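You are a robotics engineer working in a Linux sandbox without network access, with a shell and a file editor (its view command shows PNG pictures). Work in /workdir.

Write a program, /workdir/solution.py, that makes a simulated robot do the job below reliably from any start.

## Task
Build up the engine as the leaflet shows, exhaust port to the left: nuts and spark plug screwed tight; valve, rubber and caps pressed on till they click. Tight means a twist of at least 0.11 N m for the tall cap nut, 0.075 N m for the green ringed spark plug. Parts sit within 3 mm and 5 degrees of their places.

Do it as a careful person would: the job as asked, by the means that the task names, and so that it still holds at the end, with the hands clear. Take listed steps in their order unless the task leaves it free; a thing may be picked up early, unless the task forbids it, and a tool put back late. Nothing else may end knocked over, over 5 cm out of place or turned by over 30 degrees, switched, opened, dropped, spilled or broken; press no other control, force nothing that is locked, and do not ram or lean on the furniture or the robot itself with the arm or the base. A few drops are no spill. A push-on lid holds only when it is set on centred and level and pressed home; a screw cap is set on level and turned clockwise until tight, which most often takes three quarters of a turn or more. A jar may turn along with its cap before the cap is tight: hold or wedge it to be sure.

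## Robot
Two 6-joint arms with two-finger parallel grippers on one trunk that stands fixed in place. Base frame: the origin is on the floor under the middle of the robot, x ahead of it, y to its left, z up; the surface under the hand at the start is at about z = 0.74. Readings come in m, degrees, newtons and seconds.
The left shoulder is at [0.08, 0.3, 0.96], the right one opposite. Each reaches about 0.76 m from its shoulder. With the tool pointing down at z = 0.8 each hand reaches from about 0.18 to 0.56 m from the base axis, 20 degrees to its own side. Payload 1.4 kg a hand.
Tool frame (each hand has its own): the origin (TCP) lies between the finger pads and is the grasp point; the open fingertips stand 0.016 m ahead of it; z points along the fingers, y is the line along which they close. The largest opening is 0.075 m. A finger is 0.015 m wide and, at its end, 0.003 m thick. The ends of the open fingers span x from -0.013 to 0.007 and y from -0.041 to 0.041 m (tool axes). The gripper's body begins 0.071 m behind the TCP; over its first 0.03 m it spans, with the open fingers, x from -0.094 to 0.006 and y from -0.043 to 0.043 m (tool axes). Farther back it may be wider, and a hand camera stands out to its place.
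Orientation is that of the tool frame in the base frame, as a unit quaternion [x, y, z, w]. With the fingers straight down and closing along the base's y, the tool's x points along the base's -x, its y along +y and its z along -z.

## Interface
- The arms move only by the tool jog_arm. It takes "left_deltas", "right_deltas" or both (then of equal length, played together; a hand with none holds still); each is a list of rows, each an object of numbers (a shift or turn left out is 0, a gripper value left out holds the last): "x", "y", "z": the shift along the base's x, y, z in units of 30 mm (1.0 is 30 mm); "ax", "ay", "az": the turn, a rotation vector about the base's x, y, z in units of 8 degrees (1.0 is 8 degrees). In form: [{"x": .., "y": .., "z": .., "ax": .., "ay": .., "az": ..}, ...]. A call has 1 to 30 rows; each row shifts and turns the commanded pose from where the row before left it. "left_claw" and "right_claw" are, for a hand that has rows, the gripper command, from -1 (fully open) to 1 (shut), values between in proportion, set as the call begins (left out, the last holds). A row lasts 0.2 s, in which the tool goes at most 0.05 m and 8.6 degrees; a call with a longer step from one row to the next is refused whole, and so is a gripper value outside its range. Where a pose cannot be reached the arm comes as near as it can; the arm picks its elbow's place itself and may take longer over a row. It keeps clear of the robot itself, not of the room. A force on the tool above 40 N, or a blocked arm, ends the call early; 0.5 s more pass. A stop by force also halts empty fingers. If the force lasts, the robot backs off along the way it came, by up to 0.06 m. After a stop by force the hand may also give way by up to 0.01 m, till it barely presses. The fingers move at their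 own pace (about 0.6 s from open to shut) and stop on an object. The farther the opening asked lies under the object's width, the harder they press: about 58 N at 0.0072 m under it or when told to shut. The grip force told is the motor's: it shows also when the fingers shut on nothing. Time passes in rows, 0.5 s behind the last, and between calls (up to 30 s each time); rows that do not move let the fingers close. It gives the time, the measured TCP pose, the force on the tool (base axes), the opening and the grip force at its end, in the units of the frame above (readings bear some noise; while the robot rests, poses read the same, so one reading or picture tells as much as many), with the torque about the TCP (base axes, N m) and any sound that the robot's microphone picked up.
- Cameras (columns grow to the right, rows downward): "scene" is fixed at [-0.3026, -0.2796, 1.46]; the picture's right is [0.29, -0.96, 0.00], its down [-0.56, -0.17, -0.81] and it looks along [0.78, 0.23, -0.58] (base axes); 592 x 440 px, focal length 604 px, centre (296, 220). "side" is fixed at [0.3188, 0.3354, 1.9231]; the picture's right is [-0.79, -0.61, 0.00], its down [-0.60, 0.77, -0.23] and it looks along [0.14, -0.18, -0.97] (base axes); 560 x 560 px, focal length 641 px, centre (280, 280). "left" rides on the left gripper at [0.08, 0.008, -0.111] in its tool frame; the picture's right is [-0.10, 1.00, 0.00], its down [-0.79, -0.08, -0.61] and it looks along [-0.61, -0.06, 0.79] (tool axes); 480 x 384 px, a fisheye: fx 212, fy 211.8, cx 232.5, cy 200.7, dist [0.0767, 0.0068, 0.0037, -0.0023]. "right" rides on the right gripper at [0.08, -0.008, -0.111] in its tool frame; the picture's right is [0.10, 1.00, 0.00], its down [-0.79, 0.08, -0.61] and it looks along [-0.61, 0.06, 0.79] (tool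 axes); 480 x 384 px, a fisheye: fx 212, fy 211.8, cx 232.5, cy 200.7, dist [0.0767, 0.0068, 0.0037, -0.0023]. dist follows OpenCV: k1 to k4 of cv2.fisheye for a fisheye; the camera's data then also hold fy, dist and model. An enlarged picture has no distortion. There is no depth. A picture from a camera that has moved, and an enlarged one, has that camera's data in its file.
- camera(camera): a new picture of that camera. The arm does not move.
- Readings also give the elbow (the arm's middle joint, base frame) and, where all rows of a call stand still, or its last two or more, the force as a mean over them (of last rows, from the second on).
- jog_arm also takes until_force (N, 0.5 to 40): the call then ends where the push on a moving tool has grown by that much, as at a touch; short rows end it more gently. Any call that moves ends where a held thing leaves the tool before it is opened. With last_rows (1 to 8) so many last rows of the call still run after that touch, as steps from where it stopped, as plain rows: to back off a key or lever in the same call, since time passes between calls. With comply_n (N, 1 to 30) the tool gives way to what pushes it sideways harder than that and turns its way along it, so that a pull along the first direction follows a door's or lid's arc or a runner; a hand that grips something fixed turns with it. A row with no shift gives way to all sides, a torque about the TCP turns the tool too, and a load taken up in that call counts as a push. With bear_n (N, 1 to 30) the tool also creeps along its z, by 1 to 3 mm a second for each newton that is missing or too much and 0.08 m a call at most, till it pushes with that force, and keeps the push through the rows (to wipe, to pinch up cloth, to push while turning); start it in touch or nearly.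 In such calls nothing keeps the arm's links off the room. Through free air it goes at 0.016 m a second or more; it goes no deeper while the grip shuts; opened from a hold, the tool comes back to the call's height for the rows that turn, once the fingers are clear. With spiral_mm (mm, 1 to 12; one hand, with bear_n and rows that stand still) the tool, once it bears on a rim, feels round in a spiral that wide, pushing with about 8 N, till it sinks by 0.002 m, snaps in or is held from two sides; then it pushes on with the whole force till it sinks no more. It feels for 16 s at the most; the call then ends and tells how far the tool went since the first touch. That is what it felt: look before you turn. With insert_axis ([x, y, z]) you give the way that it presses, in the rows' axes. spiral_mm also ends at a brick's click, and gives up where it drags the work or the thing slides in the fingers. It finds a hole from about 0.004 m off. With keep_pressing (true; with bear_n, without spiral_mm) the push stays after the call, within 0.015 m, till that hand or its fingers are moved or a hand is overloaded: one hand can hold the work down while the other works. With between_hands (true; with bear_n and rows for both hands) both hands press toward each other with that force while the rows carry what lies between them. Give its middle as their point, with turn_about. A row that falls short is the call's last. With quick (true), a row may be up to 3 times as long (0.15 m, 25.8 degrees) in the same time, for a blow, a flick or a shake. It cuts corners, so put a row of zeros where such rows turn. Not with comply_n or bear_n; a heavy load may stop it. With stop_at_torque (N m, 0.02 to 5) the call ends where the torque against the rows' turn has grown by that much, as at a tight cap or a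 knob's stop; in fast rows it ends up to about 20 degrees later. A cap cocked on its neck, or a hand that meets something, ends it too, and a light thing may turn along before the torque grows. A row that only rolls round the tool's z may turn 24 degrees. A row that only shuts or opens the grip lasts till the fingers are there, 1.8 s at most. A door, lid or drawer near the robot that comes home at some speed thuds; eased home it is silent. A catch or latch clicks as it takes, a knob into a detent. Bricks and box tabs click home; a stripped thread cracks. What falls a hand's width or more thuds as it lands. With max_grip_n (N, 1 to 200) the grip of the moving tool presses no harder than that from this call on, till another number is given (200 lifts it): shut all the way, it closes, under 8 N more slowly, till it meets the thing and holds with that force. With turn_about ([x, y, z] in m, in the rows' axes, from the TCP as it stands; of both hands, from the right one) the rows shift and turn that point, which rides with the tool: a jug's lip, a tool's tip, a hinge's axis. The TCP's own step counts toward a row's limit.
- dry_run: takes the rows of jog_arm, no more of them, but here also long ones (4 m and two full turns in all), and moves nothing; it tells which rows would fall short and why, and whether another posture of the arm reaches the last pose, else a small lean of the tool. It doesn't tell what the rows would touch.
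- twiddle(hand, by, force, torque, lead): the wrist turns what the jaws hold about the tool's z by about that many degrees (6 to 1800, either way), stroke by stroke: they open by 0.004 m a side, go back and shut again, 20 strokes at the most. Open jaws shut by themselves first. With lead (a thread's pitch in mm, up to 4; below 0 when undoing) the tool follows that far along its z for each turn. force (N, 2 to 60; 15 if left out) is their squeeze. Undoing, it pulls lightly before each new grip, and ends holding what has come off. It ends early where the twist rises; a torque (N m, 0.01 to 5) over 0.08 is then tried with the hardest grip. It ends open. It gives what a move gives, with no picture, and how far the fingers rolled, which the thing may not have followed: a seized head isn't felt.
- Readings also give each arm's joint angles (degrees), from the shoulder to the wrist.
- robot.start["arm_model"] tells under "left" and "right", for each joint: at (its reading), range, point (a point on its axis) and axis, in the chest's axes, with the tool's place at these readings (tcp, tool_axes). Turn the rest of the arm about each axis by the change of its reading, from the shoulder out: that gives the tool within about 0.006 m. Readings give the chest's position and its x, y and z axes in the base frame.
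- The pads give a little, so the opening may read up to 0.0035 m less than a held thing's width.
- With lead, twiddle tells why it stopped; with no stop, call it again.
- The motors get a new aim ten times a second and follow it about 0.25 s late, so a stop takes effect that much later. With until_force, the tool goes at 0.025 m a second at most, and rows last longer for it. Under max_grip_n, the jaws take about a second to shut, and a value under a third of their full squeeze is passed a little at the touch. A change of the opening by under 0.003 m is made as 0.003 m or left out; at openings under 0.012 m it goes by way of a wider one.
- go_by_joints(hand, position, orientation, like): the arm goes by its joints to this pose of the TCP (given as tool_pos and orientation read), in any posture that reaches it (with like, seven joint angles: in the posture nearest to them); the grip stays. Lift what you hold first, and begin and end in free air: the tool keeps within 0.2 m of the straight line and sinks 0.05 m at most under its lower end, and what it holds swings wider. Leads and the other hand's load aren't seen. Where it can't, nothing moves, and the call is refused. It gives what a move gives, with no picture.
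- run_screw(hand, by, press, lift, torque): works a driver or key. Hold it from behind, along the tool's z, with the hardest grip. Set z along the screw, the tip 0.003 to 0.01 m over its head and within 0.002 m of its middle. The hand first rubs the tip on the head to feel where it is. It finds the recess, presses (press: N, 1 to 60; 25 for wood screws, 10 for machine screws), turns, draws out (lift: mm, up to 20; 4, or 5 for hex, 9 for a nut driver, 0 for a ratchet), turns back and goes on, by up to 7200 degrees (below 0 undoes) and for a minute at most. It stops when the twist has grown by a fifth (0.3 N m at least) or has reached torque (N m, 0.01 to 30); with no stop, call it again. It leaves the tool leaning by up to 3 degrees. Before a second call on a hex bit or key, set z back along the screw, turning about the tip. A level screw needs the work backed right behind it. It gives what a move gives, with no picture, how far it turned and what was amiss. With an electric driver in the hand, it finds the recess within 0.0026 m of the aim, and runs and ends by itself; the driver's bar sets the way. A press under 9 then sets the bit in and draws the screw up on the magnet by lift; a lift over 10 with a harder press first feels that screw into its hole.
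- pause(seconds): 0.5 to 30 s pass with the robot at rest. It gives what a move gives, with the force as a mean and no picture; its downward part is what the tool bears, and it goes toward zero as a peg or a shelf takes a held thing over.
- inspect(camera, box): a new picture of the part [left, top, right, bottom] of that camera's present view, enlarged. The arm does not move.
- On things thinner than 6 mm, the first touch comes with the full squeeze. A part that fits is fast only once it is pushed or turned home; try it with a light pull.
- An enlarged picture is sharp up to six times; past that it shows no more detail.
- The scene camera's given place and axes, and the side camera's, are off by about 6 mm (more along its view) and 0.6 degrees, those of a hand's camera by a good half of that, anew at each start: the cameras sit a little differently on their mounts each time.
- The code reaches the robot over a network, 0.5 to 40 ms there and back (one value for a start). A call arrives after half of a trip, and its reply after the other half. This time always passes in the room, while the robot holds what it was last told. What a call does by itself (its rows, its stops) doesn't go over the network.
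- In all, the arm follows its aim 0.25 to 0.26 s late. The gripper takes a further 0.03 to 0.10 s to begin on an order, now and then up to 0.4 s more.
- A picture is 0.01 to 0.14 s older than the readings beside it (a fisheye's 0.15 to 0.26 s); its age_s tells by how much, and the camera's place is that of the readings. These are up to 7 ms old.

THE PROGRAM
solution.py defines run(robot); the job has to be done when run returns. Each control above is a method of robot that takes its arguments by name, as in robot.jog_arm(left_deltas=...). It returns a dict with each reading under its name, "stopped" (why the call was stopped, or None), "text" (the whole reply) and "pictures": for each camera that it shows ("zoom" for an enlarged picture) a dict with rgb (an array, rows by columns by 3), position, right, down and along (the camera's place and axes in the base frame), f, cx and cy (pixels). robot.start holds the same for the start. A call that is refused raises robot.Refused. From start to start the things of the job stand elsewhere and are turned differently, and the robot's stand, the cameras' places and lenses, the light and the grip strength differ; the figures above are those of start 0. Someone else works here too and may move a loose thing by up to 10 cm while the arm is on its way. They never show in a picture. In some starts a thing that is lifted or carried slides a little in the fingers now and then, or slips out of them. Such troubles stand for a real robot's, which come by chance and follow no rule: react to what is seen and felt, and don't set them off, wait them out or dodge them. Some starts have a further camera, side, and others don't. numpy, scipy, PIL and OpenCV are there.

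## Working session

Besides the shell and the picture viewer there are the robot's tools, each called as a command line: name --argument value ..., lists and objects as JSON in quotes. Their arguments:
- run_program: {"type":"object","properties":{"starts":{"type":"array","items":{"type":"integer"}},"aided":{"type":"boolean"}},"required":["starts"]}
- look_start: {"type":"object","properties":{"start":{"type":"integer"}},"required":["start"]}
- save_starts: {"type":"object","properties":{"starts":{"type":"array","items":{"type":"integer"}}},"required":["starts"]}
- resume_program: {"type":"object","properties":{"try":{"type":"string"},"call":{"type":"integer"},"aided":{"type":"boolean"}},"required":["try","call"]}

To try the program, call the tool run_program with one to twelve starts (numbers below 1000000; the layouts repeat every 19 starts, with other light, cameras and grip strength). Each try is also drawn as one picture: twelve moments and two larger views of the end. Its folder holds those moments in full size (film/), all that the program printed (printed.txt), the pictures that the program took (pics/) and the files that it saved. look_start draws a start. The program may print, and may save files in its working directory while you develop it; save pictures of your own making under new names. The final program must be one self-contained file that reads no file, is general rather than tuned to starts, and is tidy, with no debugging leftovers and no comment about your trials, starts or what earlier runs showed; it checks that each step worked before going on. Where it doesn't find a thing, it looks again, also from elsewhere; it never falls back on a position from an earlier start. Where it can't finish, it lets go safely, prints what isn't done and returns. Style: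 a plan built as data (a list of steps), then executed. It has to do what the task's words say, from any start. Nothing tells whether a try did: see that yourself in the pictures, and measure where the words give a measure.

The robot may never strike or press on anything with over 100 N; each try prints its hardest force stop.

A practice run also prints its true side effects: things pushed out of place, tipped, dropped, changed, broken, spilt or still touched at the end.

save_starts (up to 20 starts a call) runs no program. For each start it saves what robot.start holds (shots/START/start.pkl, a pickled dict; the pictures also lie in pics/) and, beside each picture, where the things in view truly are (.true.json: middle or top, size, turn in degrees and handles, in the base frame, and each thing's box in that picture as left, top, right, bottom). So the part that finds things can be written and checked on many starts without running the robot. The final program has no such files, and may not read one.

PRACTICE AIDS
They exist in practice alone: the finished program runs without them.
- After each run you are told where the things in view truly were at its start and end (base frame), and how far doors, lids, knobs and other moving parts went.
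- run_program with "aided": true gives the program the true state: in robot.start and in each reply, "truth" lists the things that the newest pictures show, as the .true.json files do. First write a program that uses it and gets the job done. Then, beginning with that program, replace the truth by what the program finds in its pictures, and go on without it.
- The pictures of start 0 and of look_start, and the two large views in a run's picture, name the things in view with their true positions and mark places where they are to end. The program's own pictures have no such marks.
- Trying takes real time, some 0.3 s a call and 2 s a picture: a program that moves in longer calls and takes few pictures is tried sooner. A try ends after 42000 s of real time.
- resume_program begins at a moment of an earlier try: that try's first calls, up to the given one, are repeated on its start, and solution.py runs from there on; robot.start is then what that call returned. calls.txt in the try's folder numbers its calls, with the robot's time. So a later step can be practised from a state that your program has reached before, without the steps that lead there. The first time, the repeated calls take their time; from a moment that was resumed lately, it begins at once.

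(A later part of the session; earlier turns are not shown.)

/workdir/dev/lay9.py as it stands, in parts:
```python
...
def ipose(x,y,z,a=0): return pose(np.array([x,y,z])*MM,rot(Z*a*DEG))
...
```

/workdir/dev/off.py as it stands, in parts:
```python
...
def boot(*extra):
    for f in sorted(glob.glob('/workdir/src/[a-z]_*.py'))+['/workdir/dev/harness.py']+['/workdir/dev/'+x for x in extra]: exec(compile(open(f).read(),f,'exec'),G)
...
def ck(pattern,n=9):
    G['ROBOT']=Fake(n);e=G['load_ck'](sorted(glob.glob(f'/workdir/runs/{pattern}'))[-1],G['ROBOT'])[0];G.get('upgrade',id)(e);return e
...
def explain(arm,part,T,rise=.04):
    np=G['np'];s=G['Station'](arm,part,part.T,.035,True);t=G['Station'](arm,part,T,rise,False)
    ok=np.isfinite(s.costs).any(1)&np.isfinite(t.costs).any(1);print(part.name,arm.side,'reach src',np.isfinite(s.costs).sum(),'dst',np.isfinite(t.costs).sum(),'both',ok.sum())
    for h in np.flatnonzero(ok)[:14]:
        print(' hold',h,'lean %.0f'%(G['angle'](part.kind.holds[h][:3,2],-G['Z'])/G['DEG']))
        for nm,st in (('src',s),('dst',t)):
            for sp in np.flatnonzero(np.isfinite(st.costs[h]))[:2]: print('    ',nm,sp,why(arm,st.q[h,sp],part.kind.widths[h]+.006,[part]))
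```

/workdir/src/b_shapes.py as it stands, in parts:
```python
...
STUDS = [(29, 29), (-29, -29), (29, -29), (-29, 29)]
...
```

```bash
cd /workdir; cat src/f_start.py src/g_parts.py
```

```text
# ---------------------------------------------------------------- getting one's bearings

def tint(rgb):
    """Redness, yellowness and brightness, all as logarithms."""
    r, g, b = np.moveaxis(np.log(np.asarray(rgb, np.float32) + 8), -1, 0)
    return np.stack([r - g, g - b, (r + g + b) / 3], -1)


def lock(view, engine, frame, covers=(), turn_by=8, reach=24):
    """Find a badly known frame, which carries the engine or the camera, by the engine's edges. Gives the match."""
    start, results = frame.T.copy(), []
    ray = unit(engine.centre() - view.eye())
    motions = [about(view.eye(), rot(ray * a * DEG)) for a in range(-turn_by, turn_by + 1, 2)]
    for _, motion in guesses(view, engine, covers, motions, reach, 5, keep=2):
        frame.T = start.copy()
        move_frame(frame, motion if frame is engine else inv(motion))
        fit([(view, engine)], [frame], covers, reach=12 * MM)
        match, count = fit([(view, engine)], [frame], covers, 5 * MM)[0]
        results.append((match * min(count / 150, 1), frame.T.copy(), frame.spread))
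    match, frame.T, frame.spread = max(results, key=lambda result: result[0])
    return match


def spot_engine(view):
    """The engine, found by its red plate, and how well it matches."""
    cell = 4 * MM
    grid = np.stack(np.broadcast_arrays(np.arange(0.15, 0.95, cell)[None], np.arange(-0.7, 0.7, cell)[:, None], TABLE), -1)
    colour = tint(cv2.remap(view.soft, view.project(grid).astype(np.float32), None, cv2.INTER_LINEAR))
    red = ((colour[..., 0] > 0.5) & (colour[..., 1] < 0.5 * colour[..., 0])).astype(np.uint8)
    red = cv2.morphologyEx(red, cv2.MORPH_OPEN, np.ones((2, 2), np.uint8))
    blobs = cv2.connectedComponents(cv2.dilate(red, np.ones((9, 9), np.uint8)))[1] * red
    sizes = np.bincount(blobs.ravel(), minlength=2)
    best, shape = (None, 0.0), engine_shape()
    for number in 1 + np.argsort(-sizes[1:])[:3]:
        if sizes[number] < 100:
            break
        points = grid[blobs == number]
        middle = (points.min(0) + points.max(0)) / 2
        tries = []
        for yaw in np.arange(-200, 21, 5) * DEG:
            body = Body("engine", shape, pose(middle - 0.055 * compass(yaw), rot(Z * yaw)))
            tries.append(guesses(view, body, [], [np.eye(4)], 16, 4)[0] + (body,))
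        for _, motion, body in sorted(tries, key=lambda item: -item[0])[:3]:
            body.T[:3, 3] = view.on_level(view.project(apply(motion, body.T[:3, 3])), TABLE)
            start = body.doubt((0.05, 0.05, 0.02), (0.05, 0.05, 0.2)).T.copy()
            fit([(view, body)], [body], reach=15 * MM)
            match, count = fit([(view, body)], [body], reach=7 * MM)[0]
            if match * min(count / 150, 1) > best[1] and norm(body.T[:3, 3] - start[:3, 3]) < 0.08:
                best = body, match * min(count / 150, 1)
        if best[1] > 0.6:
            break
    return best


def find_mount(arm):
    """Find how the camera sits on the hand from the look of the fingers."""
    camera, pairs = Frame(arm.mount).doubt(3 * MM, 0.3 * DEG), []
    for opening in (0.07, 0.03):
        arm.jaws(opening, rows=3)
        view = arm.picture(apply(arm.hand.T, [0, 0, -0.015]), 0.075)
        view.frame, camera.parent = camera, None
        for finger in arm.fingers:
            pairs.append((view, Body("finger", finger.shape, finger.T)))
        view.covers = [Body("palm", PALM, np.eye(4), halo=3 * MM)]
    fit(pairs, [camera], reach=6 * MM)
    if min(match for match, _ in fit(pairs, [camera])) < 0.4:
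        return False
    arm.mount = camera.T
    return True


BENCH = (-0.57, -0.255), (0.55, 0.44)


def unknown_shape():
    """The space that is kept out of till the things on the bench have been seen."""
    s = Shape(50)
    s.box((-600, -260, 0), (600, 450, 190), "grey")
    s.solid([(x, y, z) for x in (-560, 130) for y, z in ((100, 0), (250, 380), (450, 380), (450, 0))], "grey")
    return s.finish()


class Eyes:
    """What the two hand cameras find out about the arms and the engine."""

    def __init__(self, robot):
        self.robot, self.room = robot, Room()
        self.arms = [Arm(robot, side, self.room) for side in ("left", "right")]
        self.arms[0].other, self.arms[1].other = self.arms[::-1]
        self.engine, self.sightings = None, []

    def place(self, x, y, z=0.0):
        """A point given in mm in the engine's frame."""
        return apply(self.engine.T, np.array([x, y, z]) * MM)

    def set_engine(self, engine):
        """Stand the engine level on the bench; the bench's walls go with it."""
        engine.T = pose((*engine.T[:2, 3], TABLE), rot(Z * heading(engine.T[:3, 0])))
        self.engine = self.room.engine = engine
        right, back = engine.T[:3, 0], engine.T[:3, 1]
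        self.room.walls = np.array([np.r_[right, -right @ apply(engine.T, (*BENCH[0], 0))],
                                    np.r_[-back, back @ apply(engine.T, (*BENCH[1], 0))]])

    def wide_views(self):
        for arm in self.arms:
            yield arm.picture(np.array([0.48, 0.3 * arm.linkage.foot[1], TABLE]), 0.24)
        for name, picture in self.robot.start["pictures"].items():
            if name not in ("left", "right"):
                twice = {key: 2 * picture[key] for key in ("f", "cx", "cy")}
                twice["rgb"] = cv2.resize(picture["rgb"], None, fx=2, fy=2, interpolation=cv2.INTER_CUBIC)
                axes = rot(rotvec(np.c_[picture["right"], picture["down"], picture["along"]]))
                yield View(twice, Frame(pose(picture["position"], axes)))
        for swivel in (25, 0, 50, -20):
            for arm in self.arms:
                yaw = -math.copysign(swivel * DEG, arm.linkage.foot[1])
                spot = arm.linkage.foot * [1, 1, 0] + 0.28 * compass(yaw) + 1.06 * Z
                arm.travel(arm.postures(pose(spot, stance(yaw, 20 * DEG)))[0], rest=3)
                yield arm.picture(spot * [1, 1, 0] + 0.15 * compass(yaw) + TABLE * Z, 0.24)
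                arm.park()

    def find_engine(self):
        best = None, 0.0
        for count, view in enumerate(self.wide_views()):
            best = max(best, spot_engine(view), key=lambda found: found[1])
            if best[1] > 0.8 or (best[1] > 0.7 and count > 2):
                return best[0]
        if best[1] < 0.5:
            raise Trouble("the engine is not to be seen")
        return best[0]

    def covers(self, arm):
        """What may hide things from an arm's camera."""
        return [body for body in self.room.bodies if body.name != "unknown"] + arm.other.cover()

    def sight(self, arm, rough=False):
        """Take a picture of the engine and learn from it where the hand is. Tells whether that worked."""
        view = arm.picture(self.place(45, 0, 80), 0.15)
        arm.hand.doubt(0.03 if rough else 0.004, 0.08 if rough else 0.02)
        match = lock(view, self.engine, arm.hand, self.covers(arm), *((8, 24) if rough else (0, 8)))
        if match < 0.7:
            arm.read(arm.reply)
            return False
        self.sightings.append((arm.linkage, arm.q, arm.slack, inv(self.engine.T) @ arm.hand.T, arm.hand.spread / 8))
        return True

    def study(self, arm, views=7):
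        """Look at the engine from postures that tell most about the arm's errors."""
        target, done = self.place(45, 0, 70), 0
        for _ in range(2 * views):
            postures = arm.viewpoints(target, (0.27, 0.36), (35, 90))[0]
            postures = postures[thinned(len(postures), 150)]
            doubts = []
            for q in postures:
                influence = arm.linkage.influence(q, np.zeros(6))[1] * np.array([1, 1, 1, 0.15, 0.15, 0.15])[:, None]
                doubts.append(math.log(np.trace(influence @ arm.linkage.spread @ influence.T))
                              - (0.35 if done else 3) * norm((q - arm.q) * JOINT_COST))
            for q in postures[np.argsort(doubts)[::-1]]:
                if norm(q - arm.q) > 0.3 and arm.free(q[None]) > 0.025 and (done > 1 or arm.linkage.true(q)[2][2, 3] > 1.01):
                    arm.travel(q, rest=3)
                    break
            if self.sight(arm, rough=done < 3):
                done += 1
                calibrate(self.sightings, self.engine, True)
                self.set_engine(self.engine)
                arm.read(arm.reply)
            if done == views:
                return
        if done < 4:
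            raise Trouble(f"the {arm.side} camera does not make out the engine")

    def get_bearings(self):
        """Lift the hands, find the engine and learn the errors of the arms and cameras."""
        for arm in self.arms:
            arm.glide(pose(arm.hand.T[:3, 3] + [-0.01, 0, 0.13], stance(0.0, 8 * DEG)), step=0.03)
            if not find_mount(arm):
                arm.glide(shifted(arm.hand.T, [-0.04, 0, 0.02]), step=0.03)
                find_mount(arm)
            arm.jaws(0.06)
        self.set_engine(self.find_engine())
        self.room.bodies = [self.engine, Body("unknown", unknown_shape(), np.eye(4), self.engine)]
        for arm in self.arms:
            arm.other.park()
            self.study(arm)


# ---------------------------------------------------------------- the parts, and how they may be held

def pinch(centre, across, width, reach, leans, cost=0.0):
    """Holds that close along a line through a part (mm), with the fingertips reaching so far past it.

    A lean is the tool's angle from the part's axis; above zero the hand's camera is on the low side."""
    holds = []
    for lean in leans:
        R = stance(heading(across) - math.pi / 2, lean * DEG)
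        position = np.array(centre) - R @ [-0.3 * reach, 0, 16 - reach]
        holds.append((pose(position * MM, R), width * MM, cost))
    return holds


def wall_pinch(bore, outside, top, depth, sides, leans):
    """Holds with one finger in a bore and one outside, their lowest corner so deep under the top (mm)."""
    holds = []
    blade = np.vstack([[(FINGER_EDGE, 0, -59), (FINGER_EDGE, 0, 16)], np.c_[FINGER[:, 1], 0 * FINGER[:, 1], FINGER[:, 0]]])
    for side, way, lean in itertools.product(sides, (1, -1), leans):
        out = compass(side * DEG)
        R = stance(heading(way * out) - math.pi / 2, lean * DEG)
        along, z = blade @ R.T @ np.cross(out, Z), blade @ R[2]
        low = z.argmin()
        rim = z[low] + depth
        ends = [np.interp(rim, z[part], along[part]) for part in (slice(low, None, -1), slice(low, None))]
        inner = math.sqrt(bore ** 2 - ((ends[0] - ends[1]) / 2) ** 2)
        position = out * (inner + outside) / 2 - np.cross(out, Z) * np.mean(ends) + Z * (top - rim)
        holds.append((pose(position * MM, R), (outside - inner) * MM, abs(lean - 20) / 60))
    return holds


def lying(radius, middle, roll=0.0, slant=0.0):
    """A part on its side, with its middle over the origin."""
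    return pose((0, 0, radius * MM), rot(Y * (90 + slant) * DEG) @ rot(Z * roll * DEG)) @ pose((0, 0, -middle * MM))


UPRIGHT = np.eye(4)


def upside_down(height):
    return pose((0, 0, height * MM), rot(X * math.pi))


MARGINS = (7 * MM, 4.5 * MM, 3 * MM)


class Kind:
    """A sort of part. Its frame has z up as it sits in the engine, and the origin at its lower end."""

    def __init__(self, name, shape, order, holds, grip, rests, weight=0.0):
        self.name, self.shape, self.order, self.grip, self.rests, self.weight = name, shape, order, grip, rests, weight
        self.spins = poses_of(np.zeros(3), turns(2, np.arange(order or 24) * 2 * math.pi / (order or 24)))
        self.holds, self.widths, self.costs = (np.array(column) for column in zip(*holds))
        balls = hand_balls(self.widths.min() + 2 * MARGINS[-1])
        ways = np.array([rot(X * a) @ (x, 0, z) for a in (-0.5, -0.1, 0.1, 0.5) for x, z in polygon(1.0, 72)])
        self.extremes = balls[np.unique((ways @ balls[:, :3].T + balls[:, 3]).argmax(1))]


ANY_LEAN = range(-96, 102, 6)
STEEP = range(-24, 66, 6)

OIL_CAP = Kind("oil cap", oil_cap_shape(), 0, pinch((0, 0, 17), Y, 26, 5, range(-176, 181, 8)), 40,
               [UPRIGHT, upside_down(24.2), lying(13, 16)])
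VALVE = Kind("valve", valve_shape(), 2,
             pinch((0, 0, 30.5), Y, 48, 4, ANY_LEAN) + pinch((0, 0, 30.5), X, 44, 4, ANY_LEAN, 0.3)
             + [hold for a in range(0, 180, 15) for hold in pinch((0, 0, 41), compass(a * DEG), 26, 3, STEEP, 0.5)],
             40, [UPRIGHT])
RUBBER = Kind("rubber", rubber_shape(), 0, pinch((0, 0, 21), Y, 36.7, 7, ANY_LEAN), 30,
              [UPRIGHT, upside_down(30), lying(18.3, 15)])
DOWEL = Kind("dowel", dowel_shape(), 0, pinch((0, 0, 10.5), Y, 10, 4.5, ANY_LEAN), 40, [UPRIGHT, lying(5, 8)])
BASE_GASKET = Kind("base gasket", gasket_shape(86, 26.6, 5.4, "green"), 4,
                   wall_pinch(26.6, 43, 0.75, 5.5, [0], STEEP), 20, [UPRIGHT])
BARREL = Kind("barrel", barrel_shape(), 1, wall_pinch(21.2, 47, 74, 13, [0, 90, 180, 270], STEEP), 200, [UPRIGHT], 6.3)
HEAD_GASKET = Kind("head gasket", gasket_shape(80, 22, 4, "copper"), 4,
                   wall_pinch(22, 40, 0.75, 5.5, [0], STEEP), 20, [UPRIGHT])
HEAD = Kind("head", head_shape(), 2, pinch((0, 0, 27), X, 33.2, 9, STEEP), 200, [UPRIGHT], 3.0)
WASHER = Kind("washer", washer_shape(), 0, pinch((0, 0, 1.25), Y, 16, 3.5, STEEP), 40, [UPRIGHT])
NUT = Kind("nut", nut_shape(), 0, pinch((0, 0, 19), Y, 15, 3.5, ANY_LEAN), 40, [UPRIGHT, lying(6.5, 13, 30)])
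PLUG = Kind("plug", plug_shape(), 0, pinch((0, 0, 46), Y, 12, 5, ANY_LEAN), 200, [lying(10.3, 35, 30)])
PLUG_CAP = Kind("plug cap", plug_cap_shape(), 0, pinch((0, 0, 27), Y, 21, 5, ANY_LEAN), 40, [UPRIGHT, lying(10.5, 23)])


class Part(Body):
    fuzz = 0.8

    def __init__(self, kind, T):
        super().__init__(kind.name, kind.shape, T)
        self.kind, self.fitted = kind, False

    def place(self, T):
        self.T = T.copy() if self.parent is None else inv(self.parent.world()) @ T

    def hand_over(self, parent):
        self.T = self.world() if parent is None else inv(parent.world()) @ self.world()
        self.parent = parent


# ---------------------------------------------------------------- planning a move

HOVER = 0.035
REGRASP_COST = 2.5


def exit_way(T):
    """The most upward way in the plane of the fingers."""
    return unit(Z - T[..., 2:3, 1] * T[..., :3, 1])


class Station:
    """The ways in which one arm can hold a part at one pose, and what each costs."""

    def __init__(self, arm, part, T, rise=HOVER, taking=True, extra=None, skip=()):
        self.arm, self.kind, self.T, self.taking, self.skip = arm, part.kind, T, taking, [part, *skip]
        kind = part.kind
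        self.poses = T @ kind.spins[None] @ kind.holds[:, None]
        self.rise = rise * exit_way(self.poses)
        self.costs, self.q = np.full(self.poses.shape[:2], np.inf), np.zeros(self.poses.shape[:2] + (6,))
        self.openings = np.zeros(self.costs.shape)
        low = (self.poses[..., 2, :3] @ kind.extremes[:, :3].T - kind.extremes[:, 3]).min(-1) + self.poses[..., 2, 3] - TABLE
        able = (low > 0.3 * MM) & (np.abs(self.poses[..., 2, 1]) < 0.6)
        poses = self.poses[able]
        q, room = arm.linkage.readings(poses)
        room = np.minimum(room, arm.linkage.readings(poses_of(poses[:, :3, 3] + self.rise[able], poses[:, :3, :3]))[1])
        cost = (2 * np.exp(-np.maximum(room, 0) / (8 * DEG)) + np.exp(-low[able] / (1.5 * MM)) + 0.1 * (q[:, 5] / 1.5) ** 2
                + 0.15 * (q[:, 4] - math.pi / 2) ** 2 + 6 * poses[:, 2, 1] ** 2 + (0 if extra is None else extra(poses)))
        self.q[able], self.costs[able] = q, np.where(room > 2 * DEG, cost, np.inf)
        self.costs += kind.costs[:, None] / 2

    def check(self, hold, spin):
        """Add what the things round about cost."""
        T, best = self.poses[hold, spin], np.inf
        path = self.arm.linkage.readings(np.array([shifted(T, k * self.rise[hold, spin]) for k in (0, 0.3, 1)]))[0]
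        for margin in MARGINS if self.taking else MARGINS[-1:]:
            opening = min(self.kind.widths[hold] + 2 * margin, MOST_OPEN)
            balls = carried(T, hand_balls(opening))
            least = self.arm.clearance(path, opening, self.skip, table=False)
            if least > 0.3 * MM and (balls[:, 2] - balls[:, 3]).min() > TABLE + 0.3 * MM:
                cost = 2 * math.exp(-least / (2.5 * MM)) + self.taking * (MARGINS[0] - margin) * 120
                if cost < best:
                    best, self.openings[hold, spin] = cost, opening
            if least > 6 * MM or least < -6 * MM:
                break
        self.costs[hold, spin] += best
        self.openings[hold, spin] = max(self.openings[hold, spin], MM)

    def confirm(self, hold):
        """Check the best spin for a hold against the things round about. Tells whether it already was."""
        spin = int(self.costs[hold].argmin())
        known = self.openings[hold, spin] > 0
        if not known:
            self.check(hold, spin)
        return known


def best_touch(arms, poses, costs, opening, skip, rise=HOVER):
    """The arm and the pose, out of these, that are the best for reaching something with the empty hand."""
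    options = []
    for arm in arms:
        q, room = arm.linkage.readings(poses)
        above, more = arm.linkage.readings(poses_of(poses[:, :3, 3] + rise * exit_way(poses), poses[:, :3, :3]))
        room = np.minimum(room, more)
        cost = costs + 2 * np.exp(-np.maximum(room, 0) / (8 * DEG)) + 0.1 * (q[:, 5] / 1.5) ** 2
        options += [(cost[k], arm, poses[k], np.linspace(q[k], above[k], 3)) for k in np.flatnonzero(room > 2 * DEG)]
    best = np.inf, None, None
    for cost, arm, T, path in sorted(options, key=lambda option: option[0]):
        if cost > best[0]:
            break
        least = arm.clearance(path, opening, skip)
        if least > 0.3 * MM and cost + 2 * math.exp(-least / (2.5 * MM)) < best[0]:
            best = cost + 2 * math.exp(-least / (2.5 * MM)), arm, T
    return best[1:]


class Move:
    """One arm's way to take a part at one station and to put it down at another."""

    def __init__(self, source, target, hold):
        self.arm, self.final, self.width = source.arm, not target.taking, source.kind.widths[hold]
        first, second = (int(station.costs[hold].argmin()) for station in (source, target))
        self.grasp, self.opening = inv(source.T) @ source.poses[hold, first], source.openings[hold, first]
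        self.centre = (source.kind.spins[first] @ source.kind.holds[hold])[:3, 3]
        self.goal = target.poses[hold, second] @ inv(self.grasp)


def free_spots(room, arms, part, count=11):
    """Places on the bench, within easy reach and apart from each other, where a part may be put down."""
    grid = np.array(list(itertools.product(*(np.arange(a + 0.05, b - 0.05, 0.02) for a, b in zip(*BENCH)))))
    points = apply(room.engine.T, level(grid, 0))
    free = np.min([points @ wall[:3] + wall[3] for wall in room.walls] + [grid[:, 1] - BENCH[0][1]], axis=0)
    for body in room.bodies:
        if body is not part:
            hull = ConvexHull(apply(body.world(), body.shape.corners)[:, :2]).equations
            free = np.minimum(free, (points[:, :2] @ hull[:, :2].T + hull[:, 2]).max(1))
    free -= part.shape.radius * 0.85
    reaches = np.sort([np.linalg.norm((points - arm.linkage.foot)[:, :2], axis=1) for arm in arms], axis=0)
    worth = np.minimum(free, 0.05) / 0.05 - (np.abs(reaches[0] - 0.4) / 0.17) ** 2 + 0.5 * (reaches[-1] < 0.55)
    worth[(free < 0.008) | (points[:, 0] < 0.2 + part.shape.radius) | (reaches[0] > 0.62)] = -np.inf
    spots = []
    while len(spots) < count and worth.max() > -np.inf:
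        spots.append((points[worth.argmax()], free[worth.argmax()]))
        worth[np.linalg.norm(points - spots[-1][0], axis=1) < 0.065] = -np.inf
    return spots


def stopovers(room, arms, part):
    """Poses in which a part may rest between two holds, each with its cost."""
    for spot, free in free_spots(room, arms, part):
        for rest in part.kind.rests:
            order = part.kind.order if abs(rest[2, 2]) > 0.99 else 1
            for yaw in np.arange(0, 360 / order, 30) if order else [0]:
                yield pose(spot, rot(Z * yaw * DEG)) @ rest, REGRASP_COST + 2 * math.exp(-free / 0.015)


def cheapest_way(stations, tolls, goals, most):
    """The cheapest chain of moves from the first station of an arm to its goal, and its cost."""
    costs = np.array([[station.costs.min(1) for station in row] for row in stations])
    while True:
        rested, layers, ends = np.r_[0, np.full(len(tolls) - 1, np.inf)], [], []
        for _ in range(most):
            taken = rested[:, None] + costs
            put = (taken.min(1)[:, None] + costs).transpose(1, 0, 2).reshape(len(tolls), -1)
            ends.append(taken.min(1) + [goal.costs.min(1) for goal in goals])
            layers.append((taken.argmin(1), put.argmin(1)))
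            rested = put.min(1) + tolls
        if np.min(ends) == np.inf:
            return [], np.inf
        last, side, hold = np.unravel_index(np.argmin(ends), np.shape(ends))
        target, chain, sure = goals[side], [], True
        for layer in range(last, -1, -1):
            node = layers[layer][0][side, hold]
            chain.insert(0, (stations[side][node], target, hold))
            sure &= stations[side][node].confirm(hold) & target.confirm(hold)
            costs[side, node, hold] = stations[side][node].costs[hold].min()
            if target in stations[side]:
                costs[side, stations[side].index(target), hold] = target.costs[hold].min()
            if layer:
                side, hold = divmod(layers[layer - 1][1][node], costs.shape[2])
                target = stations[side][node]
        if sure:
            return [Move(*link) for link in chain], float(np.min(ends))


def plan_moves(arms, part, goals):
    """The moves that bring a part to a goal: at once if that is easy, else by putting it down on the way."""
    stations = [[Station(arm, part, part.T)] for arm in arms]
    moves, cost = cheapest_way(stations, [np.inf], goals, 1)
    if cost > REGRASP_COST + 1.5:
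        stops = list(stopovers(arms[0].room, arms, part))
        for arm, row in zip(arms, stations):
            row += [Station(arm, part, T) for T, _ in stops]
        moves, cost = cheapest_way(stations, [np.inf] + [toll for _, toll in stops], goals, 4)
    return moves, cost
```

```bash
cd /workdir; cat src/h_skills.py; cat dev/harness.py dev/lay9.py dev/exp13.py dev/off.py dev/build.py
```

```text
# ---------------------------------------------------------------- handling parts

class Hands(Eyes):
    """Taking parts up and bringing them to their places."""

    def examine(self, arm, part, slack=0.012, doubt=0.005):
        """Find a resting part again in a close picture. Tells how well it matches there."""
        view, covers = arm.picture(part.centre(), part.shape.radius + slack), self.covers(arm)
        start, results = part.T.copy(), []
        pixels = slack / view.pixel_size(part.centre())
        shrink = max(2, round(pixels / 20))
        motions = [about(part.centre(), rot(Z * a * DEG)) for a in (0, -6, 6, -12, 12)]
        for _, motion in guesses(view, part, covers, motions, round(pixels / shrink), shrink, keep=2):
            centre = apply(start, part.shape.middle)
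            part.T = motion @ start
            ray, sigma = unit(part.centre() - view.eye()), np.array([doubt, doubt, 0.002])
            far = np.sum((centre - view.eye()) * ray / sigma ** 2) / np.sum((ray / sigma) ** 2)
            part.T = shifted(about(centre, rot(Z * rotvec(motion[:3, :3])[2])) @ start, view.eye() + far * ray - centre)
            part.doubt(sigma, (1.5 * DEG, 1.5 * DEG, 8 * DEG), np.eye(3))
            fit([(view, part)], [part], covers, reach=3 * MM)
            results.append((fit([(view, part)], [part], covers, MM)[0][0], part.T.copy()))
        match, part.T = max(results, key=lambda result: result[0])
        trace('examine', part.name, match, gap(start, part.T)[:3] * 1000, gap(start, part.T)[3:] / DEG)
        show(view, [part], 'examine')
        if match < 0.6:
            part.T = start
        return match

    def examine_load(self, arm):
        """Find how the part sits in the fingers. Tells how well it matches."""
        part = arm.load
        view, start = arm.picture(part.centre(), part.shape.radius + 0.008), part.T.copy()
        part.doubt((0.002, 0.0006, 0.002), (2 * DEG, 5 * DEG, 3 * DEG), arm.hand.T[:3, :3])
        fit([(view, part)], [part], reach=3 * MM)
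        match = fit([(view, part)], [part], reach=MM)[0][0]
        trace('load', part.name, match, gap(start, part.T)[:3] * 1000, gap(start, part.T)[3:] / DEG, 'sd', np.sqrt(np.diag(part.spread))[:3] * 1000)
        show(view, [part], 'load')
        return match

    def take(self, move, part):
        arm, grasp, opening = move.arm, move.grasp, move.opening
        arm.other.park()
        arm.jaws(opening)
        rise = HOVER * exit_way(part.T @ grasp)
        arm.travel(arm.postures(shifted(part.T @ grasp, rise))[0], rest=3)
        if self.examine(arm, part, doubt=0.002) < 0.6:
            raise Trouble(f"the {part.name} is not where it was")
        goal = part.T @ grasp
        arm.glide(shifted(goal, rise * 0.6), rest=0)
        arm.glide(shifted(goal, rise * 0.03), step=0.006)
        arm.settle(goal)
        arm.jaws(0, part.kind.grip, rows=7)
        trace('grip', arm.opening * 1000, arm.reply[arm.side + '_grasp_force'])
        part.hand_over(arm.hand)
        arm.load = part
        part.T[1, 3] -= apply(part.T, move.centre)[1]
        arm.glide(shifted(arm.hand.T, rise), step=0.008, rest=3)
        self.examine_load(arm)

    def marks(self):
        return [self.engine, self.tips] + [body for body in self.room.bodies if getattr(body, "fitted", False)]

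    def orient(self, arm, point, unsure=None):
        """Learn from a wide picture of the engine where the hand is. Gives the view."""
        view = arm.picture((point + self.place(30, 0, 70)) / 2, 0.11)
        arm.hand.doubt(0.003, 0.01)
        fit([(view, body) for body in self.marks() if body is not unsure], [arm.hand], self.covers(arm), reach=6 * MM)
        arm.learn()
        return view

    def locate(self, arm, part, poses, shift=2 * MM, turn_by=4 * DEG):
        """Find which of these poses, roughly, a part on the engine has. Tells how well it matches."""
        self.orient(arm, part.centre(), part)
        view, results = arm.picture(part.centre(), part.shape.radius + 0.015), []
        for T in poses:
            part.place(T)
            fit([(view, part)], [part.doubt(shift, turn_by)], self.covers(arm), reach=3 * MM)
            results.append((fit([(view, part)], [part], self.covers(arm), MM)[0][0], part.world()))
        match, T = max(results, key=lambda result: result[0])
        part.place(T)
        trace('locate', part.name, np.array([m for m, _ in results]), gap(poses[0], T) * np.repeat([1000, 1 / DEG], 3))
        show(view, [part], 'locate', self.covers(arm))
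        return match

    def watch(self, arm, mouth, path):
        """Bring the other arm's camera to where it sees a mouth from the side. Tells whether it got there."""
        part, point = arm.load, mouth[:3, 3]
        hand = Frame(shifted(mouth, 3 * MM * Z) @ inv(part.T))
        bodies = [Body(body.name, body.shape, body.T, hand) for body in arm.cover()]
        bodies += [body for body in self.room.bodies if body is not part]
        ahead = heading(point - apply(hand.T, arm.mount[:3, 3]))
        held = Body(part.name, part.shape, part.T, hand)

        def want(eyes):
            way = point - eyes
            return 4 * np.cos(np.arctan2(way[:, 1], way[:, 0]) - ahead) ** 2

        def sees(eye):
            points = apply(held.world(), part.shape.outline(apply(inv(held.world()), eye))[0])
            points = points[thinned(len(points), 200)]
            points = points[unhidden(eye, points, [held], held)]
            rim = point + level(polygon(4 * MM, 6), 1.5 * MM)
            return unhidden(eye, points, bodies).mean() > 0.35 and unhidden(eye, rim, bodies).mean() > 0.8

        return arm.other.face(point, (0.19, 0.3), (10, 42), want, sees, path)

    def line_up(self, arm, point, watched):
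        """Find in close pictures how the load stands to the engine. Tells how well the load matches."""
        part, marks, arms = arm.load, self.marks(), [arm, arm.other][:1 + watched]
        start = arm.hand.T.copy(), part.T.copy()
        radius = max(0.04, part.shape.radius + 0.005)
        views = [one.picture((point + part.centre()) / 2, radius) for one in arms]
        free = [arm.hand.doubt(0.0015, 0.005), arm.other.hand.doubt(0.0005, 0.001)]
        free += [part.doubt((0.002, 0.0006, 0.002), (1 * DEG, 3 * DEG, 2 * DEG), arm.hand.T[:3, :3])]
        free += [body.doubt(0.3 * MM, 0.4 * DEG) for body in marks[2:]]
        covers = self.covers(arm) + arm.cover()
        fit([(view, body) for view in views for body in marks], free, covers, reach=3 * MM)
        fit([(view, part) for view in views], [part], covers, reach=3 * MM)
        results = fit([(view, body) for body in [part] + marks for view in views], free, covers, reach=MM)
        trace('line up', np.array(results[:3 * len(views)]).T[0], gap(start[0], arm.hand.T)[:3] * 1000, 'part', gap(start[1], part.T)[:3] * 1000, 'sd', np.sqrt(np.diag(part.spread))[:3] * 1000)
        for view in views:
            show(view, [part] + marks, 'line up', covers)
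        for one in arms:
            one.learn()
        return min(match for match, _ in results[:len(views)])

    def misfit(self, arm, mouth):
        """The load's height over a mouth, the weighted move that would line it up, and the weights."""
        part = arm.load
        way, error = arm.sinking(part.world()[:3, 3]), gap(part.world(), mouth)
        height = -error[2]
        error[:3] -= way * error[2] / way[2]
        trace('off', error[:2] * 1000, 'height', height * 1000, error[3:] / DEG)
        if not 2.5 * MM < height < 8 * MM:
            error[:3] += way * (height - 5 * MM) / -way[2]
        lever = float(np.clip(part.shape.radius, 0.018, 0.04))
        error[3:5] *= max(0, 1 - 0.5 * MM / lever / max(norm(error[3:5]), 1e-9))
        weights = np.diag([1, 1, 1, lever, lever, lever if part.kind.order else 0])
        weights[:3, :3] -= 0.7 * np.outer(way, way)
        return height, error, weights

    def insert(self, arm, mouth, depth, tolerance=0.6 * MM, watched=True):
        """Bring the load over the pose at which it enters its place, and lower it so deep."""
        part = arm.load

        def tool(height):
            goal = mouth()
            if not part.kind.order:
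                goal = pose(goal[:3, 3], swing(part.world()[:3, 2], goal[:3, 2]) @ part.world()[:3, :3])
            return shifted(goal, height * Z) @ inv(part.T)

        watched = watched and self.watch(arm, mouth(), arm.postures(np.array([tool(h) for h in (0.04, 0.0, -0.06)]))[0])
        trace('watched', watched)
        if watched:
            self.orient(arm.other, mouth()[:3, 3])
        for attempt in range(3):
            self.orient(arm, mouth()[:3, 3])
            self.examine_load(arm)
            arm.glide(tool(7.5 * MM), step=0.005, free=True)
            for count in range(12):
                self.line_up(arm, mouth()[:3, 3], watched)
                height, error, weights = self.misfit(arm, mouth())
                if norm(weights @ error) < tolerance * (1 + count / 16):
                    break
                arm.nudge_by(error, part.world()[:3, 3], weights)
            arm.sink(part.world()[:3, 3], height + depth)
            self.line_up(arm, mouth()[:3, 3], watched)
            error = gap(mouth(), part.world())
            trace('lowered', error * np.repeat([1000, 1 / DEG], 3))
            if error[2] < -depth / 2 and norm(error[:2]) < 2.5 * MM:
                return tool
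            arm.glide(tool(12 * MM), step=0.005)
        raise Trouble(f"the {part.name} does not go on")

    def bed(self, arm, seat):
        """Lower the load along its guides to its seat, stirring it where it hangs."""
        part = arm.load
        arm.glide(shifted(seat, -2 * MM * Z) @ inv(part.T), step=0.005)
        for force in (3, 5, 7, 9):
            trace('bed', gap(seat, part.world()) * np.repeat([1000, 1 / DEG], 3))
            if gap(seat, part.world())[2] < 2 * MM:
                break
            arm.shake(part.centre(), 2 * MM, force + part.kind.weight / 2)

    def release(self, arm, margin=3 * MM, rise=HOVER):
        arm.load.hand_over(None)
        arm.load = None
        arm.play([arm.q] * 2)
        arm.jaws(min(arm.opening + 2 * margin + 1.5 * MM, MOST_OPEN), rows=4)
        arm.glide(shifted(arm.hand.T, rise * exit_way(arm.hand.T)), step=0.006)

    def put_down(self, arm, T):
        """Set the load on the bench."""
        part = arm.load
        arm.travel(arm.postures(shifted(T, 0.025 * Z) @ inv(part.T))[0], rest=3)
        self.examine_load(arm)
        arm.glide(shifted(T, 4 * MM * Z) @ inv(part.T), step=0.007, rest=0)
        arm.glide(shifted(T, -4 * MM * Z) @ inv(part.T), step=0.002)
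        trace('put down', gap(T, part.world()) * np.repeat([1000, 1 / DEG], 3))
        self.release(arm, 5 * MM)
        part.T = pose((*part.T[:2, 3], T[2, 3]), T[:3, :3])
import pickle,time,traceback,glob,os,sys
np.set_printoptions(precision=2,suppress=True,linewidth=170)
QUIET=set()
def trace(tag,*a):
    if tag.strip() not in QUIET: print(tag,*[f'{x:.2f}' if isinstance(x,float) else x for x in a])
def record(tag,arm,path):
    with open('moves.pkl','ab') as f: pickle.dump((tag,arm.side,path[-4:],arm.q,arm.aim,arm.linkage.weight(arm.q),arm.load.name if arm.load else None,np.r_[arm.reply[arm.side+'_ft_force'],arm.reply[arm.side+'_ft_torque']]),f)
class Counted:
    def __init__(s,robot): s.robot=robot;s.start=robot.start;s.Refused=robot.Refused;s.n=0;s.last=robot.start;s.log=[]
    def __getattr__(s,k):
        f=getattr(s.robot,k)
        def call(**a):
            s.n+=1;r=f(**a)
            if 't' in r: s.last=r
            with open('replies.txt','a') as o: o.write(f"{s.n} {k} {({x:(len(y) if x.endswith('deltas') else y) for x,y in a.items()})} stopped={r.get('stopped')} | "+' / '.join(l for l in r['text'].split('\n') if not l.startswith(('left_','right_','chest')))+'\n')
            return r
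        return call
def _named():
    g={k:v for k,v in globals().items() if isinstance(v,(type,Shape)) or callable(v) and getattr(v,'__module__',None)==__name__ or type(v).__name__=='Kind'}
    for k,v in list(g.items()):
        if type(v).__name__=='Kind': g[k+'.shape']=v.shape
    g.update({f'F{k}':v for k,v in FINGERS.items()})
    return g
def checkpoint(state,label=''):
    names={id(v):k for k,v in _named().items()};names[id(ROBOT)]='ROBOT'
    class P(pickle.Pickler):
        def persistent_id(s,o): return names.get(id(o))
    r=ROBOT.last
    with open(f"ck_{r['t']:.1f}_{ROBOT.n}.pkl",'wb') as f:
        pickle.dump((np.r_[r['left_tool_pos'],r['right_tool_pos']],ROBOT.n),f);P(f).dump(state)
    print(f"CK call {ROBOT.n} t {r['t']:.0f} cpu {time.process_time():.0f} {label}")
def load_ck(path,robot=None):
    names=_named();names['ROBOT']=robot
    class U(pickle.Unpickler):
        def persistent_load(s,k): return names[k]
    with open(path,'rb') as f:
        n=pickle.load(f)[1];return U(f).load(),n
def restore():
    r=ROBOT.start
    if r['t']==0: return None
    here=np.r_[r['left_tool_pos'],r['right_tool_pos']]
    files=[f for f in sorted(glob.glob("/workdir/runs/*/ck_*.pkl"),reverse=True) if abs(float(f.split('ck_')[1].split('_')[0])-r['t'])<3+r['t']*.01]
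    best=min(files,key=lambda f:round(norm(pickle.load(open(f,'rb'))[0]-here)*1000+.2*abs(float(f.split('ck_')[1].split('_')[0])-r['t']),1))
    state,ROBOT.n=load_ck(best,ROBOT);print('resumed',best,r['t'],(pickle.load(open(best,'rb'))[0]-here)*1000)
    if 'upgrade' in globals(): upgrade(state)
    for a in state.arms: a.read(r)
    return state
def pack(view,**kw):
    a=view.arm
    return dict(rgb=cv2.imencode('.png',view.rgb)[1],f=view.f,cx=view.centre[0]+.5,cy=view.centre[1]+.5,hand=view.frame.parent.T.copy(),mount=view.frame.T.copy(),
        side=a.side,opening=a.opening,q=a.q.copy(),oq=a.other.q.copy(),ohand=a.other.hand.T.copy(),oopening=a.other.opening,**kw)
def show(view,bodies,name='',covers=()):
    im=(255*(view.rgb[...,::-1]/255.)**(1/1.3)).astype(np.uint8).copy()
    for k,b in enumerate(bodies):
        n,p,a=visible(view,b,covers,250,border=0)
        for u,v in view.project(apply(b.world(),p)): cv2.circle(im,(int(round(u*4)),int(round(v*4))),3,[(0,255,0),(255,255,0),(255,0,255),(0,255,255)][k%4],-1,cv2.LINE_AA,2)
    cv2.putText(im,f'{ROBOT.n} {name}',(4,14),0,.5,(0,255,255),1);cv2.imwrite(f'v{ROBOT.n:04d}_{len(glob.glob(f"v{ROBOT.n:04d}*"))}.jpg',im)
def run(robot):
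    global ROBOT
    ROBOT=Counted(robot);out=sys.stdout;sys.stdout=open('log.txt','w',buffering=1)
    try: script(ROBOT,restore())
    except Exception: traceback.print_exc(file=sys.stdout)
    sys.stdout.close();sys.stdout=out;print(''.join(open('log.txt').readlines()[-3:])[-400:])
def setup9(e):
    E=e.engine.T;yaw=heading(E[:3,0])
    def up(x,y,a=0,z=0): return pose(e.place(x,y,z),rot(Z*a*DEG))
    def lie(x,y,z,h,roll=0,tilt=90): return pose(e.place(x,y,z),rot(Z*h*DEG)@rot(Y*tilt*DEG)@rot(Z*roll*DEG))
    board=Body('board',board_shape(),up(8.5,-154.8,yaw/DEG));rack=Body('rack',rack_shape(),up(-273.9,-154.3,yaw/DEG-15.5))
    fixed=[board,rack,Body('block',block_shape(),up(331.2,8.9,yaw/DEG)),Body('leaflet',leaflet_shape(),up(-181.5,220.4,yaw/DEG-4.2))]
    P=dict(oil=Part(OIL_CAP,up(221.4,-80.4)),rubber=Part(RUBBER,up(329.7,-136.9)),valve=Part(VALVE,up(164.9,181.4,66.6)),
      plug=Part(PLUG,lie(130.6,110.2,10.6,-115,30)),cap=Part(PLUG_CAP,lie(216.2,-1.1,10.6,-133)),n0=Part(NUT,lie(197.3,-195.3,6.7,99,30)),
      n1=Part(NUT,board.T@pose((.025,.015,.008))),d0=Part(DOWEL,up(280.4,-82)),d1=Part(DOWEL,up(-145,175)),
      green=Part(BASE_GASKET,up(-215.2,-170.6,-105,14)),copper=Part(HEAD_GASKET,up(-330.6,-138.9,-105,14)),barrel=Part(BARREL,up(-202.9,20.2,92.3)),
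      head=Part(HEAD,pose((.511,.3,TABLE),rot(Z*-16*DEG))),n2=Part(NUT,lie(14,-99,6.7,0,30)),n3=Part(NUT,lie(-33,-109,18,0,30,115)))
    for k,(x,y) in enumerate(WASHER_RIBS): P[f'w{k}']=Part(WASHER,board.T@pose((x*MM,y*MM,.015)))
    e.__class__=Hands;e.tips=Body('tips',stud_tips_shape(),np.eye(4),e.engine)
    for a in e.arms: a.linkage.__dict__.update({k:v for k,v in Linkage(pickle.load(open('/workdir/shots/9/start.pkl','rb')),a.side).__dict__.items() if k in('signs','zeros')})
    e.room.bodies=[e.engine]+fixed+list(P.values());e.P=P
def plan(e,part,T,sides=(0,1),rise=.035,extra=None,skip=()):
    t0=time.process_time();arms=[e.arms[k] for k in sides]
    moves,c=plan_moves(arms,part,[Station(arm,part,T,rise,False,extra,skip) for arm in arms])
    print('plan',part.name,'cost %.2f'%c,'cpu %.1f'%(time.process_time()-t0),[(m.arm.side,'lean %.0f'%(angle(m.grasp[:3,2],-Z)/DEG*np.sign(-m.grasp[2,0])),round(m.opening*1000),apply(inv(e.engine.T),m.goal[:3,3]).round(2).tolist(),round(m.goal[2,2],1).item()) for m in moves])
    return moves
def said(r): return ' / '.join(l for l in r['text'].split('\n') if not l.startswith(('left','right','chest')))+f" stopped={r['stopped']}"

def bring(e,part,seat,mouth,low,sides=(0,1),extra=None,src=None,parent=None):
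    """seat: pose in parent (mm height of mouth and of the lowest held pose above the seat)"""
    parent=parent or e.engine
    while True:
        look(e,part)
        m=plan(e,part,shifted(parent.world()@seat,low*MM*Z),sides,rise=(mouth-low)*MM+.02,extra=extra)[0];arm=m.arm
        e.take(m,part)
        if m.final: break
        e.put_down(arm,m.goal);e.examine(arm,part)
    S=inv(parent.world())@shifted(m.goal,-low*MM*Z);at_=lambda h:shifted(parent.world()@S,h*MM*Z)
    arm.travel(arm.postures(at_(mouth+(45 if part.kind.weight else 22))@inv(part.T))[0],rest=3)
    e.S=S
    return arm,at_
def seated(e,part,T):
    part.parent=e.engine;part.T=inv(e.engine.T)@T;part.fitted=True
def F(arm): return np.array(arm.reply[arm.side+'_ft_force'])
def ipose(x,y,z,a=0): return pose(np.array([x,y,z])*MM,rot(Z*a*DEG))
def steep(P): return 2*(1+P[...,2,2])
def G6(a,b): return gap(a,b)*np.repeat([1000,1/DEG],3)
def press(e,arm,at_,forces=(5,10,15,20,25,30,35)):
    part=arm.load;pt=part.world()[:3,3]
    for f in forces:
        lead=arm.leaning(-Z*f,pt);arm.play([arm.q+lead]*3)
        print(f,'pos',G6(at_(0),part.world()),F(arm),said(arm.reply))
        if 'heard' in arm.reply['text']: break
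    arm.play([arm.q+lead/2,arm.q,arm.q]);arm.play([arm.q]*2)
def finish(e,arm,at_,label,**k):
    part=arm.load;e.release(arm,**k);part.T=at_(0);e.examine(arm,part);print('END',G6(at_(0),part.world()));seated(e,part,at_(0));checkpoint(e,label)

def upgrade(e):
    e.room.trunk.shape=trunk_shape()
    for a in e.arms:
        if not hasattr(a,'droop'): a.droop,a.drag,a.lessons=np.radians([0,-.3,0,0,0,0]),np.zeros(6),np.zeros(6)
        if not hasattr(a,'command'): a.command=a.aim
        if not hasattr(a,'slack'): a.slack=np.zeros(6);a.boost=np.full(6,1.1)
    for b in e.room.bodies:
        if hasattr(b,'kind'): b.shape=b.kind.shape

def look(e,part):
    c=part.centre();arm=min(e.arms,key=lambda a:norm(a.linkage.foot-c));arm.other.park()
    cov=[b for b in e.room.bodies if b is not part]
    if not arm.face(c,(.2,.32),(50,90),sees=lambda eye:unhidden(eye,c[None],cov)[0]): print('no look');return
    if e.examine(arm,part,.02)<.6: raise Trouble('gone')
def script(robot,e):
    P=e.P;QUIET.update(['step','settle','line up'])
    part=P['head'];arm,at_=bring(e,part,ipose(0,0,159),STUD_TOP-159,0)
    H=arm.hand.T
    for dz in (.03,0):
        path=arm.postures(np.array([blend(arm.hand.T,shifted(H,dz*Z),s) for s in np.linspace(.2,1,5)]))[0];arm.follow(path,rest=3)
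        print('lag',(arm.q-path[-1])/DEG,'burden',arm.burden(arm.q)/DEG)
    checkpoint(e,'head held')
    e.insert(arm,lambda:at_(STUD_TOP-159),7*MM);e.bed(arm,at_(0))
    e.release(arm,margin=2*MM,rise=.05)
    e.locate(arm,part,[at_(0),at_(5)]);seated(e,part,at_(0));checkpoint(e,'head')
    part=P['w0'];arm,at_=bring(e,part,ipose(*STUDS[0],171),STUD_TOP-171,4.5)
    tool=e.insert(arm,lambda:at_(STUD_TOP-171),6*MM,.5*MM)
    e.release(arm,margin=1.5*MM,rise=.04)
    e.locate(arm,part,[at_(0),at_(5),at_(13)]);seated(e,part,at_(0));checkpoint(e,'w0')
import glob,sys,os,pickle
os.environ['OMP_NUM_THREADS']='1'
import __main__
G=__main__.__dict__
def boot(*extra):
    for f in sorted(glob.glob('/workdir/src/[a-z]_*.py'))+['/workdir/dev/harness.py']+['/workdir/dev/'+x for x in extra]: exec(compile(open(f).read(),f,'exec'),G)
class Fake:
    class Refused(Exception): pass
    n=0
    def __init__(s,n=9): s.start=pickle.load(open(f'/workdir/shots/{n}/start.pkl','rb'))
def ck(pattern,n=9):
    G['ROBOT']=Fake(n);e=G['load_ck'](sorted(glob.glob(f'/workdir/runs/{pattern}'))[-1],G['ROBOT'])[0];G.get('upgrade',id)(e);return e
def why(arm,q,opening,skip=()):
    np=G['np'];hand=G['carried'](arm.linkage.true(q)[2],G['hand_balls'](opening)).reshape(-1,4);limbs=arm.limb_balls(q)[...,3:,:].reshape(-1,4);out=[]
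    for b in arm.room.bodies+[arm.room.trunk]:
        if b in skip: continue
        for nm,B in (('hand',hand),('limb',limbs)):
            d=b.shape.distance(G['apply'](G['inv'](b.world()),B[:,:3]))-B[:,3];k=d.argmin()
            if d[k]<.005: out.append((b.name,nm,round(float(d[k])*1000,1),(G['hand_balls'](opening)[k%len(G['hand_balls'](opening))]*1000).round() if nm=='hand' else k))
    return out
def explain(arm,part,T,rise=.04):
    np=G['np'];s=G['Station'](arm,part,part.T,.035,True);t=G['Station'](arm,part,T,rise,False)
    ok=np.isfinite(s.costs).any(1)&np.isfinite(t.costs).any(1);print(part.name,arm.side,'reach src',np.isfinite(s.costs).sum(),'dst',np.isfinite(t.costs).sum(),'both',ok.sum())
    for h in np.flatnonzero(ok)[:14]:
        print(' hold',h,'lean %.0f'%(G['angle'](part.kind.holds[h][:3,2],-G['Z'])/G['DEG']))
        for nm,st in (('src',s),('dst',t)):
            for sp in np.flatnonzero(np.isfinite(st.costs[h]))[:2]: print('    ',nm,sp,why(arm,st.q[h,sp],part.kind.widths[h]+.006,[part]))
import sys,glob
parts=sorted(glob.glob('/workdir/src/[a-z]_*.py'))
s=''.join(open(f).read() for f in parts)
for f in sys.argv[1:]: s+='\n'+open(f).read()
compile(s,'solution.py','exec')
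open('/workdir/solution.py','w').write(s)
```

```bash
cd /workdir/dev; cat > t20.py <<'EOF'
from off import *
boot('lay9.py')
e=ck('039_start9/ck_*450*')
P=e.P
for k in range(4):
  part=P[f'w{k}']
  print(part.name,part.T[:3,3])
for arm in e.arms:
  for st in STUDS[:1]:
    explain(arm,P['w0'],e.engine.T@ipose(*st,171+4.5),.03)
print([ (e.engine.T@ipose(*st,171))[:3,3] for st in STUDS])
EOF
ls ../runs/039_start9/ck_*; python3 t20.py 2>&1 | cut -c1-220 | head -70
```

```text
../runs/039_start9/ck_477.2_407.pkl
../runs/039_start9/ck_511.0_450.pkl
washer [ 0.31 -0.03  0.76]
washer [ 0.31 -0.07  0.76]
washer [ 0.3  -0.12  0.76]
washer [ 0.3  -0.17  0.76]
washer left reach src 183 dst 19 both 2
 hold 11 lean 42
     src 0 [('board', 'hand', -1.2, array([ 3., 11., 16.,  0.]))]
     src 1 [('board', 'hand', -1.1, array([ 0., 11., 16.,  0.]))]
     dst 3 [('head', 'hand', -2.3, array([-0., 14.,  6.,  1.]))]
 hold 12 lean 48
     src 0 [('board', 'hand', -1.2, array([ 3., 11., 16.,  0.])), ('rack', 'hand', 0.5, array([  88.,    0., -121.,   25.]))]
     src 1 [('board', 'hand', -1.1, array([ 0., 11., 16.,  0.])), ('rack', 'hand', 4.9, array([  88.,    0., -121.,   25.]))]
     dst 1 [('head', 'hand', -4.6, array([  2., -15.,  -9.,   3.]))]
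     dst 2 [('head', 'hand', -2.3, array([ 4., 12.,  6.,  1.]))]
washer right reach src 195 dst 84 both 9
 hold 0 lean 24
     src 1 [('board', 'hand', -0.9, array([-6., 11., 16.,  0.])), ('nut', 'hand', -6.7, array([-88.,  22., -50.,  11.]))]
     src 2 [('board', 'hand', -0.4, array([-5., 11., 13.,  0.])), ('nut', 'hand', -5.4, array([-88., -22., -50.,  11.])), ('head gasket', 'limb', -5.1, np.int64(10)), ('barrel', 'limb', -12.4, np.int64(10)), ('head', 'li
     dst 0 [('head', 'hand', -3.1, array([ -9., -14.,  -3.,   2.]))]
     dst 15 [('head', 'hand', -4.5, array([-30.,  17., -16.,   4.]))]
 hold 1 lean 18
     src 1 [('board', 'hand', -0.8, array([  0., -11.,  16.,   0.])), ('nut', 'hand', 4.2, array([-88.,  22., -50.,  11.]))]
     src 2 [('board', 'hand', -0.5, array([-5., 11., 13.,  0.])), ('nut', 'hand', 4.2, array([-88., -22., -50.,  11.])), ('head gasket', 'limb', 4.5, np.int64(10)), ('barrel', 'limb', -2.9, np.int64(10)), ('head', 'limb'
     dst 0 [('head', 'hand', -2.4, array([-13., -12.,   6.,   1.]))]
     dst 15 [('head', 'hand', -2.5, array([-25., -15.,  -9.,   3.]))]
 hold 2 lean 12
     src 1 [('board', 'hand', -1.2, array([-3., 11., 16.,  0.]))]
     src 2 [('board', 'hand', -0.8, array([-6., 11., 16.,  0.]))]
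     dst 0 [('head', 'hand', -2.1, array([-13., -12.,   6.,   1.]))]
     dst 15 [('head', 'hand', -2.1, array([ -6., -14.,  10.,   1.]))]
 hold 7 lean 18
     src 2 [('board', 'hand', 0.0, array([-3., 11., 16.,  0.]))]
     src 3 [('board', 'hand', 0.8, array([  5., -11.,  13.,   0.]))]
     dst 4 [('head', 'hand', -2.4, array([ 4., 12.,  6.,  1.]))]
     dst 5 [('head', 'hand', -2.6, array([ 4., 12.,  6.,  1.]))]
 hold 8 lean 24
     src 2 [('board', 'hand', -0.2, array([-3., 11., 16.,  0.]))]
     src 3 [('board', 'hand', 0.4, array([  5., -12.,  10.,   1.]))]
     dst 3 [('head', 'hand', -2.6, array([ 4., 12.,  6.,  1.]))]
     dst 4 [('head', 'hand', -2.2, array([ 4., 12.,  6.,  1.]))]
 hold 9 lean 30
     src 3 [('board', 'hand', 0.3, array([  5., -12.,  10.,   1.]))]
     src 4 [('board', 'hand', 1.9, array([ 6., 14., 16.,  0.])), ('trunk', 'hand', -1.8, array([  88.,    0., -121.,   25.]))]
     dst 3 [('head', 'hand', -2.4, array([ 4., 12.,  6.,  1.]))]
     dst 4 [('head', 'hand', -2.3, array([-0., 14.,  6.,  1.]))]
 hold 10 lean 36
     src 3 [('board', 'hand', 0.4, array([  5., -12.,  10.,   1.]))]
     src 4 [('board', 'hand', 1.5, array([ 6., 14., 16.,  0.])), ('trunk', 'hand', -7.5, array([  88.,    0., -121.,   25.]))]
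     dst 3 [('head', 'hand', -2.2, array([ 4., 12.,  6.,  1.]))]
     dst 4 [('head', 'hand', -2.1, array([ 1., 14., 10.,  1.]))]
 hold 11 lean 42
     src 3 [('board', 'hand', 0.5, array([  5., -12.,  10.,   1.]))]
     src 4 [('board', 'hand', 1.2, array([ 6., 14., 16.,  0.])), ('trunk', 'hand', -11.7, array([  88.,    0., -121.,   25.]))]
     dst 3 [('head', 'hand', -2.4, array([-0., 14.,  6.,  1.]))]
     dst 4 [('head', 'hand', -2.1, array([ 1., 14., 10.,  1.]))]
 hold 12 lean 48
     src 4 [('board', 'hand', 1.0, array([ 6., 14., 16.,  0.])), ('trunk', 'hand', -14.5, array([  88.,    0., -121.,   25.]))]
     src 5 [('board', 'hand', 1.0, array([ 6., 14., 16.,  0.])), ('trunk', 'hand', -24.2, array([  88.,    0., -121.,   25.]))]
     dst 3 [('head', 'hand', -2.7, array([-0., 14.,  6.,  1.]))]
     dst 4 [('head', 'hand', -2.3, array([-0., 12.,  6.,  1.]))]
[array([ 0.52, -0.12,  0.91]), array([ 0.46, -0.07,  0.91]), array([ 0.46, -0.12,  0.91]), array([ 0.52, -0.07,  0.91])]
```

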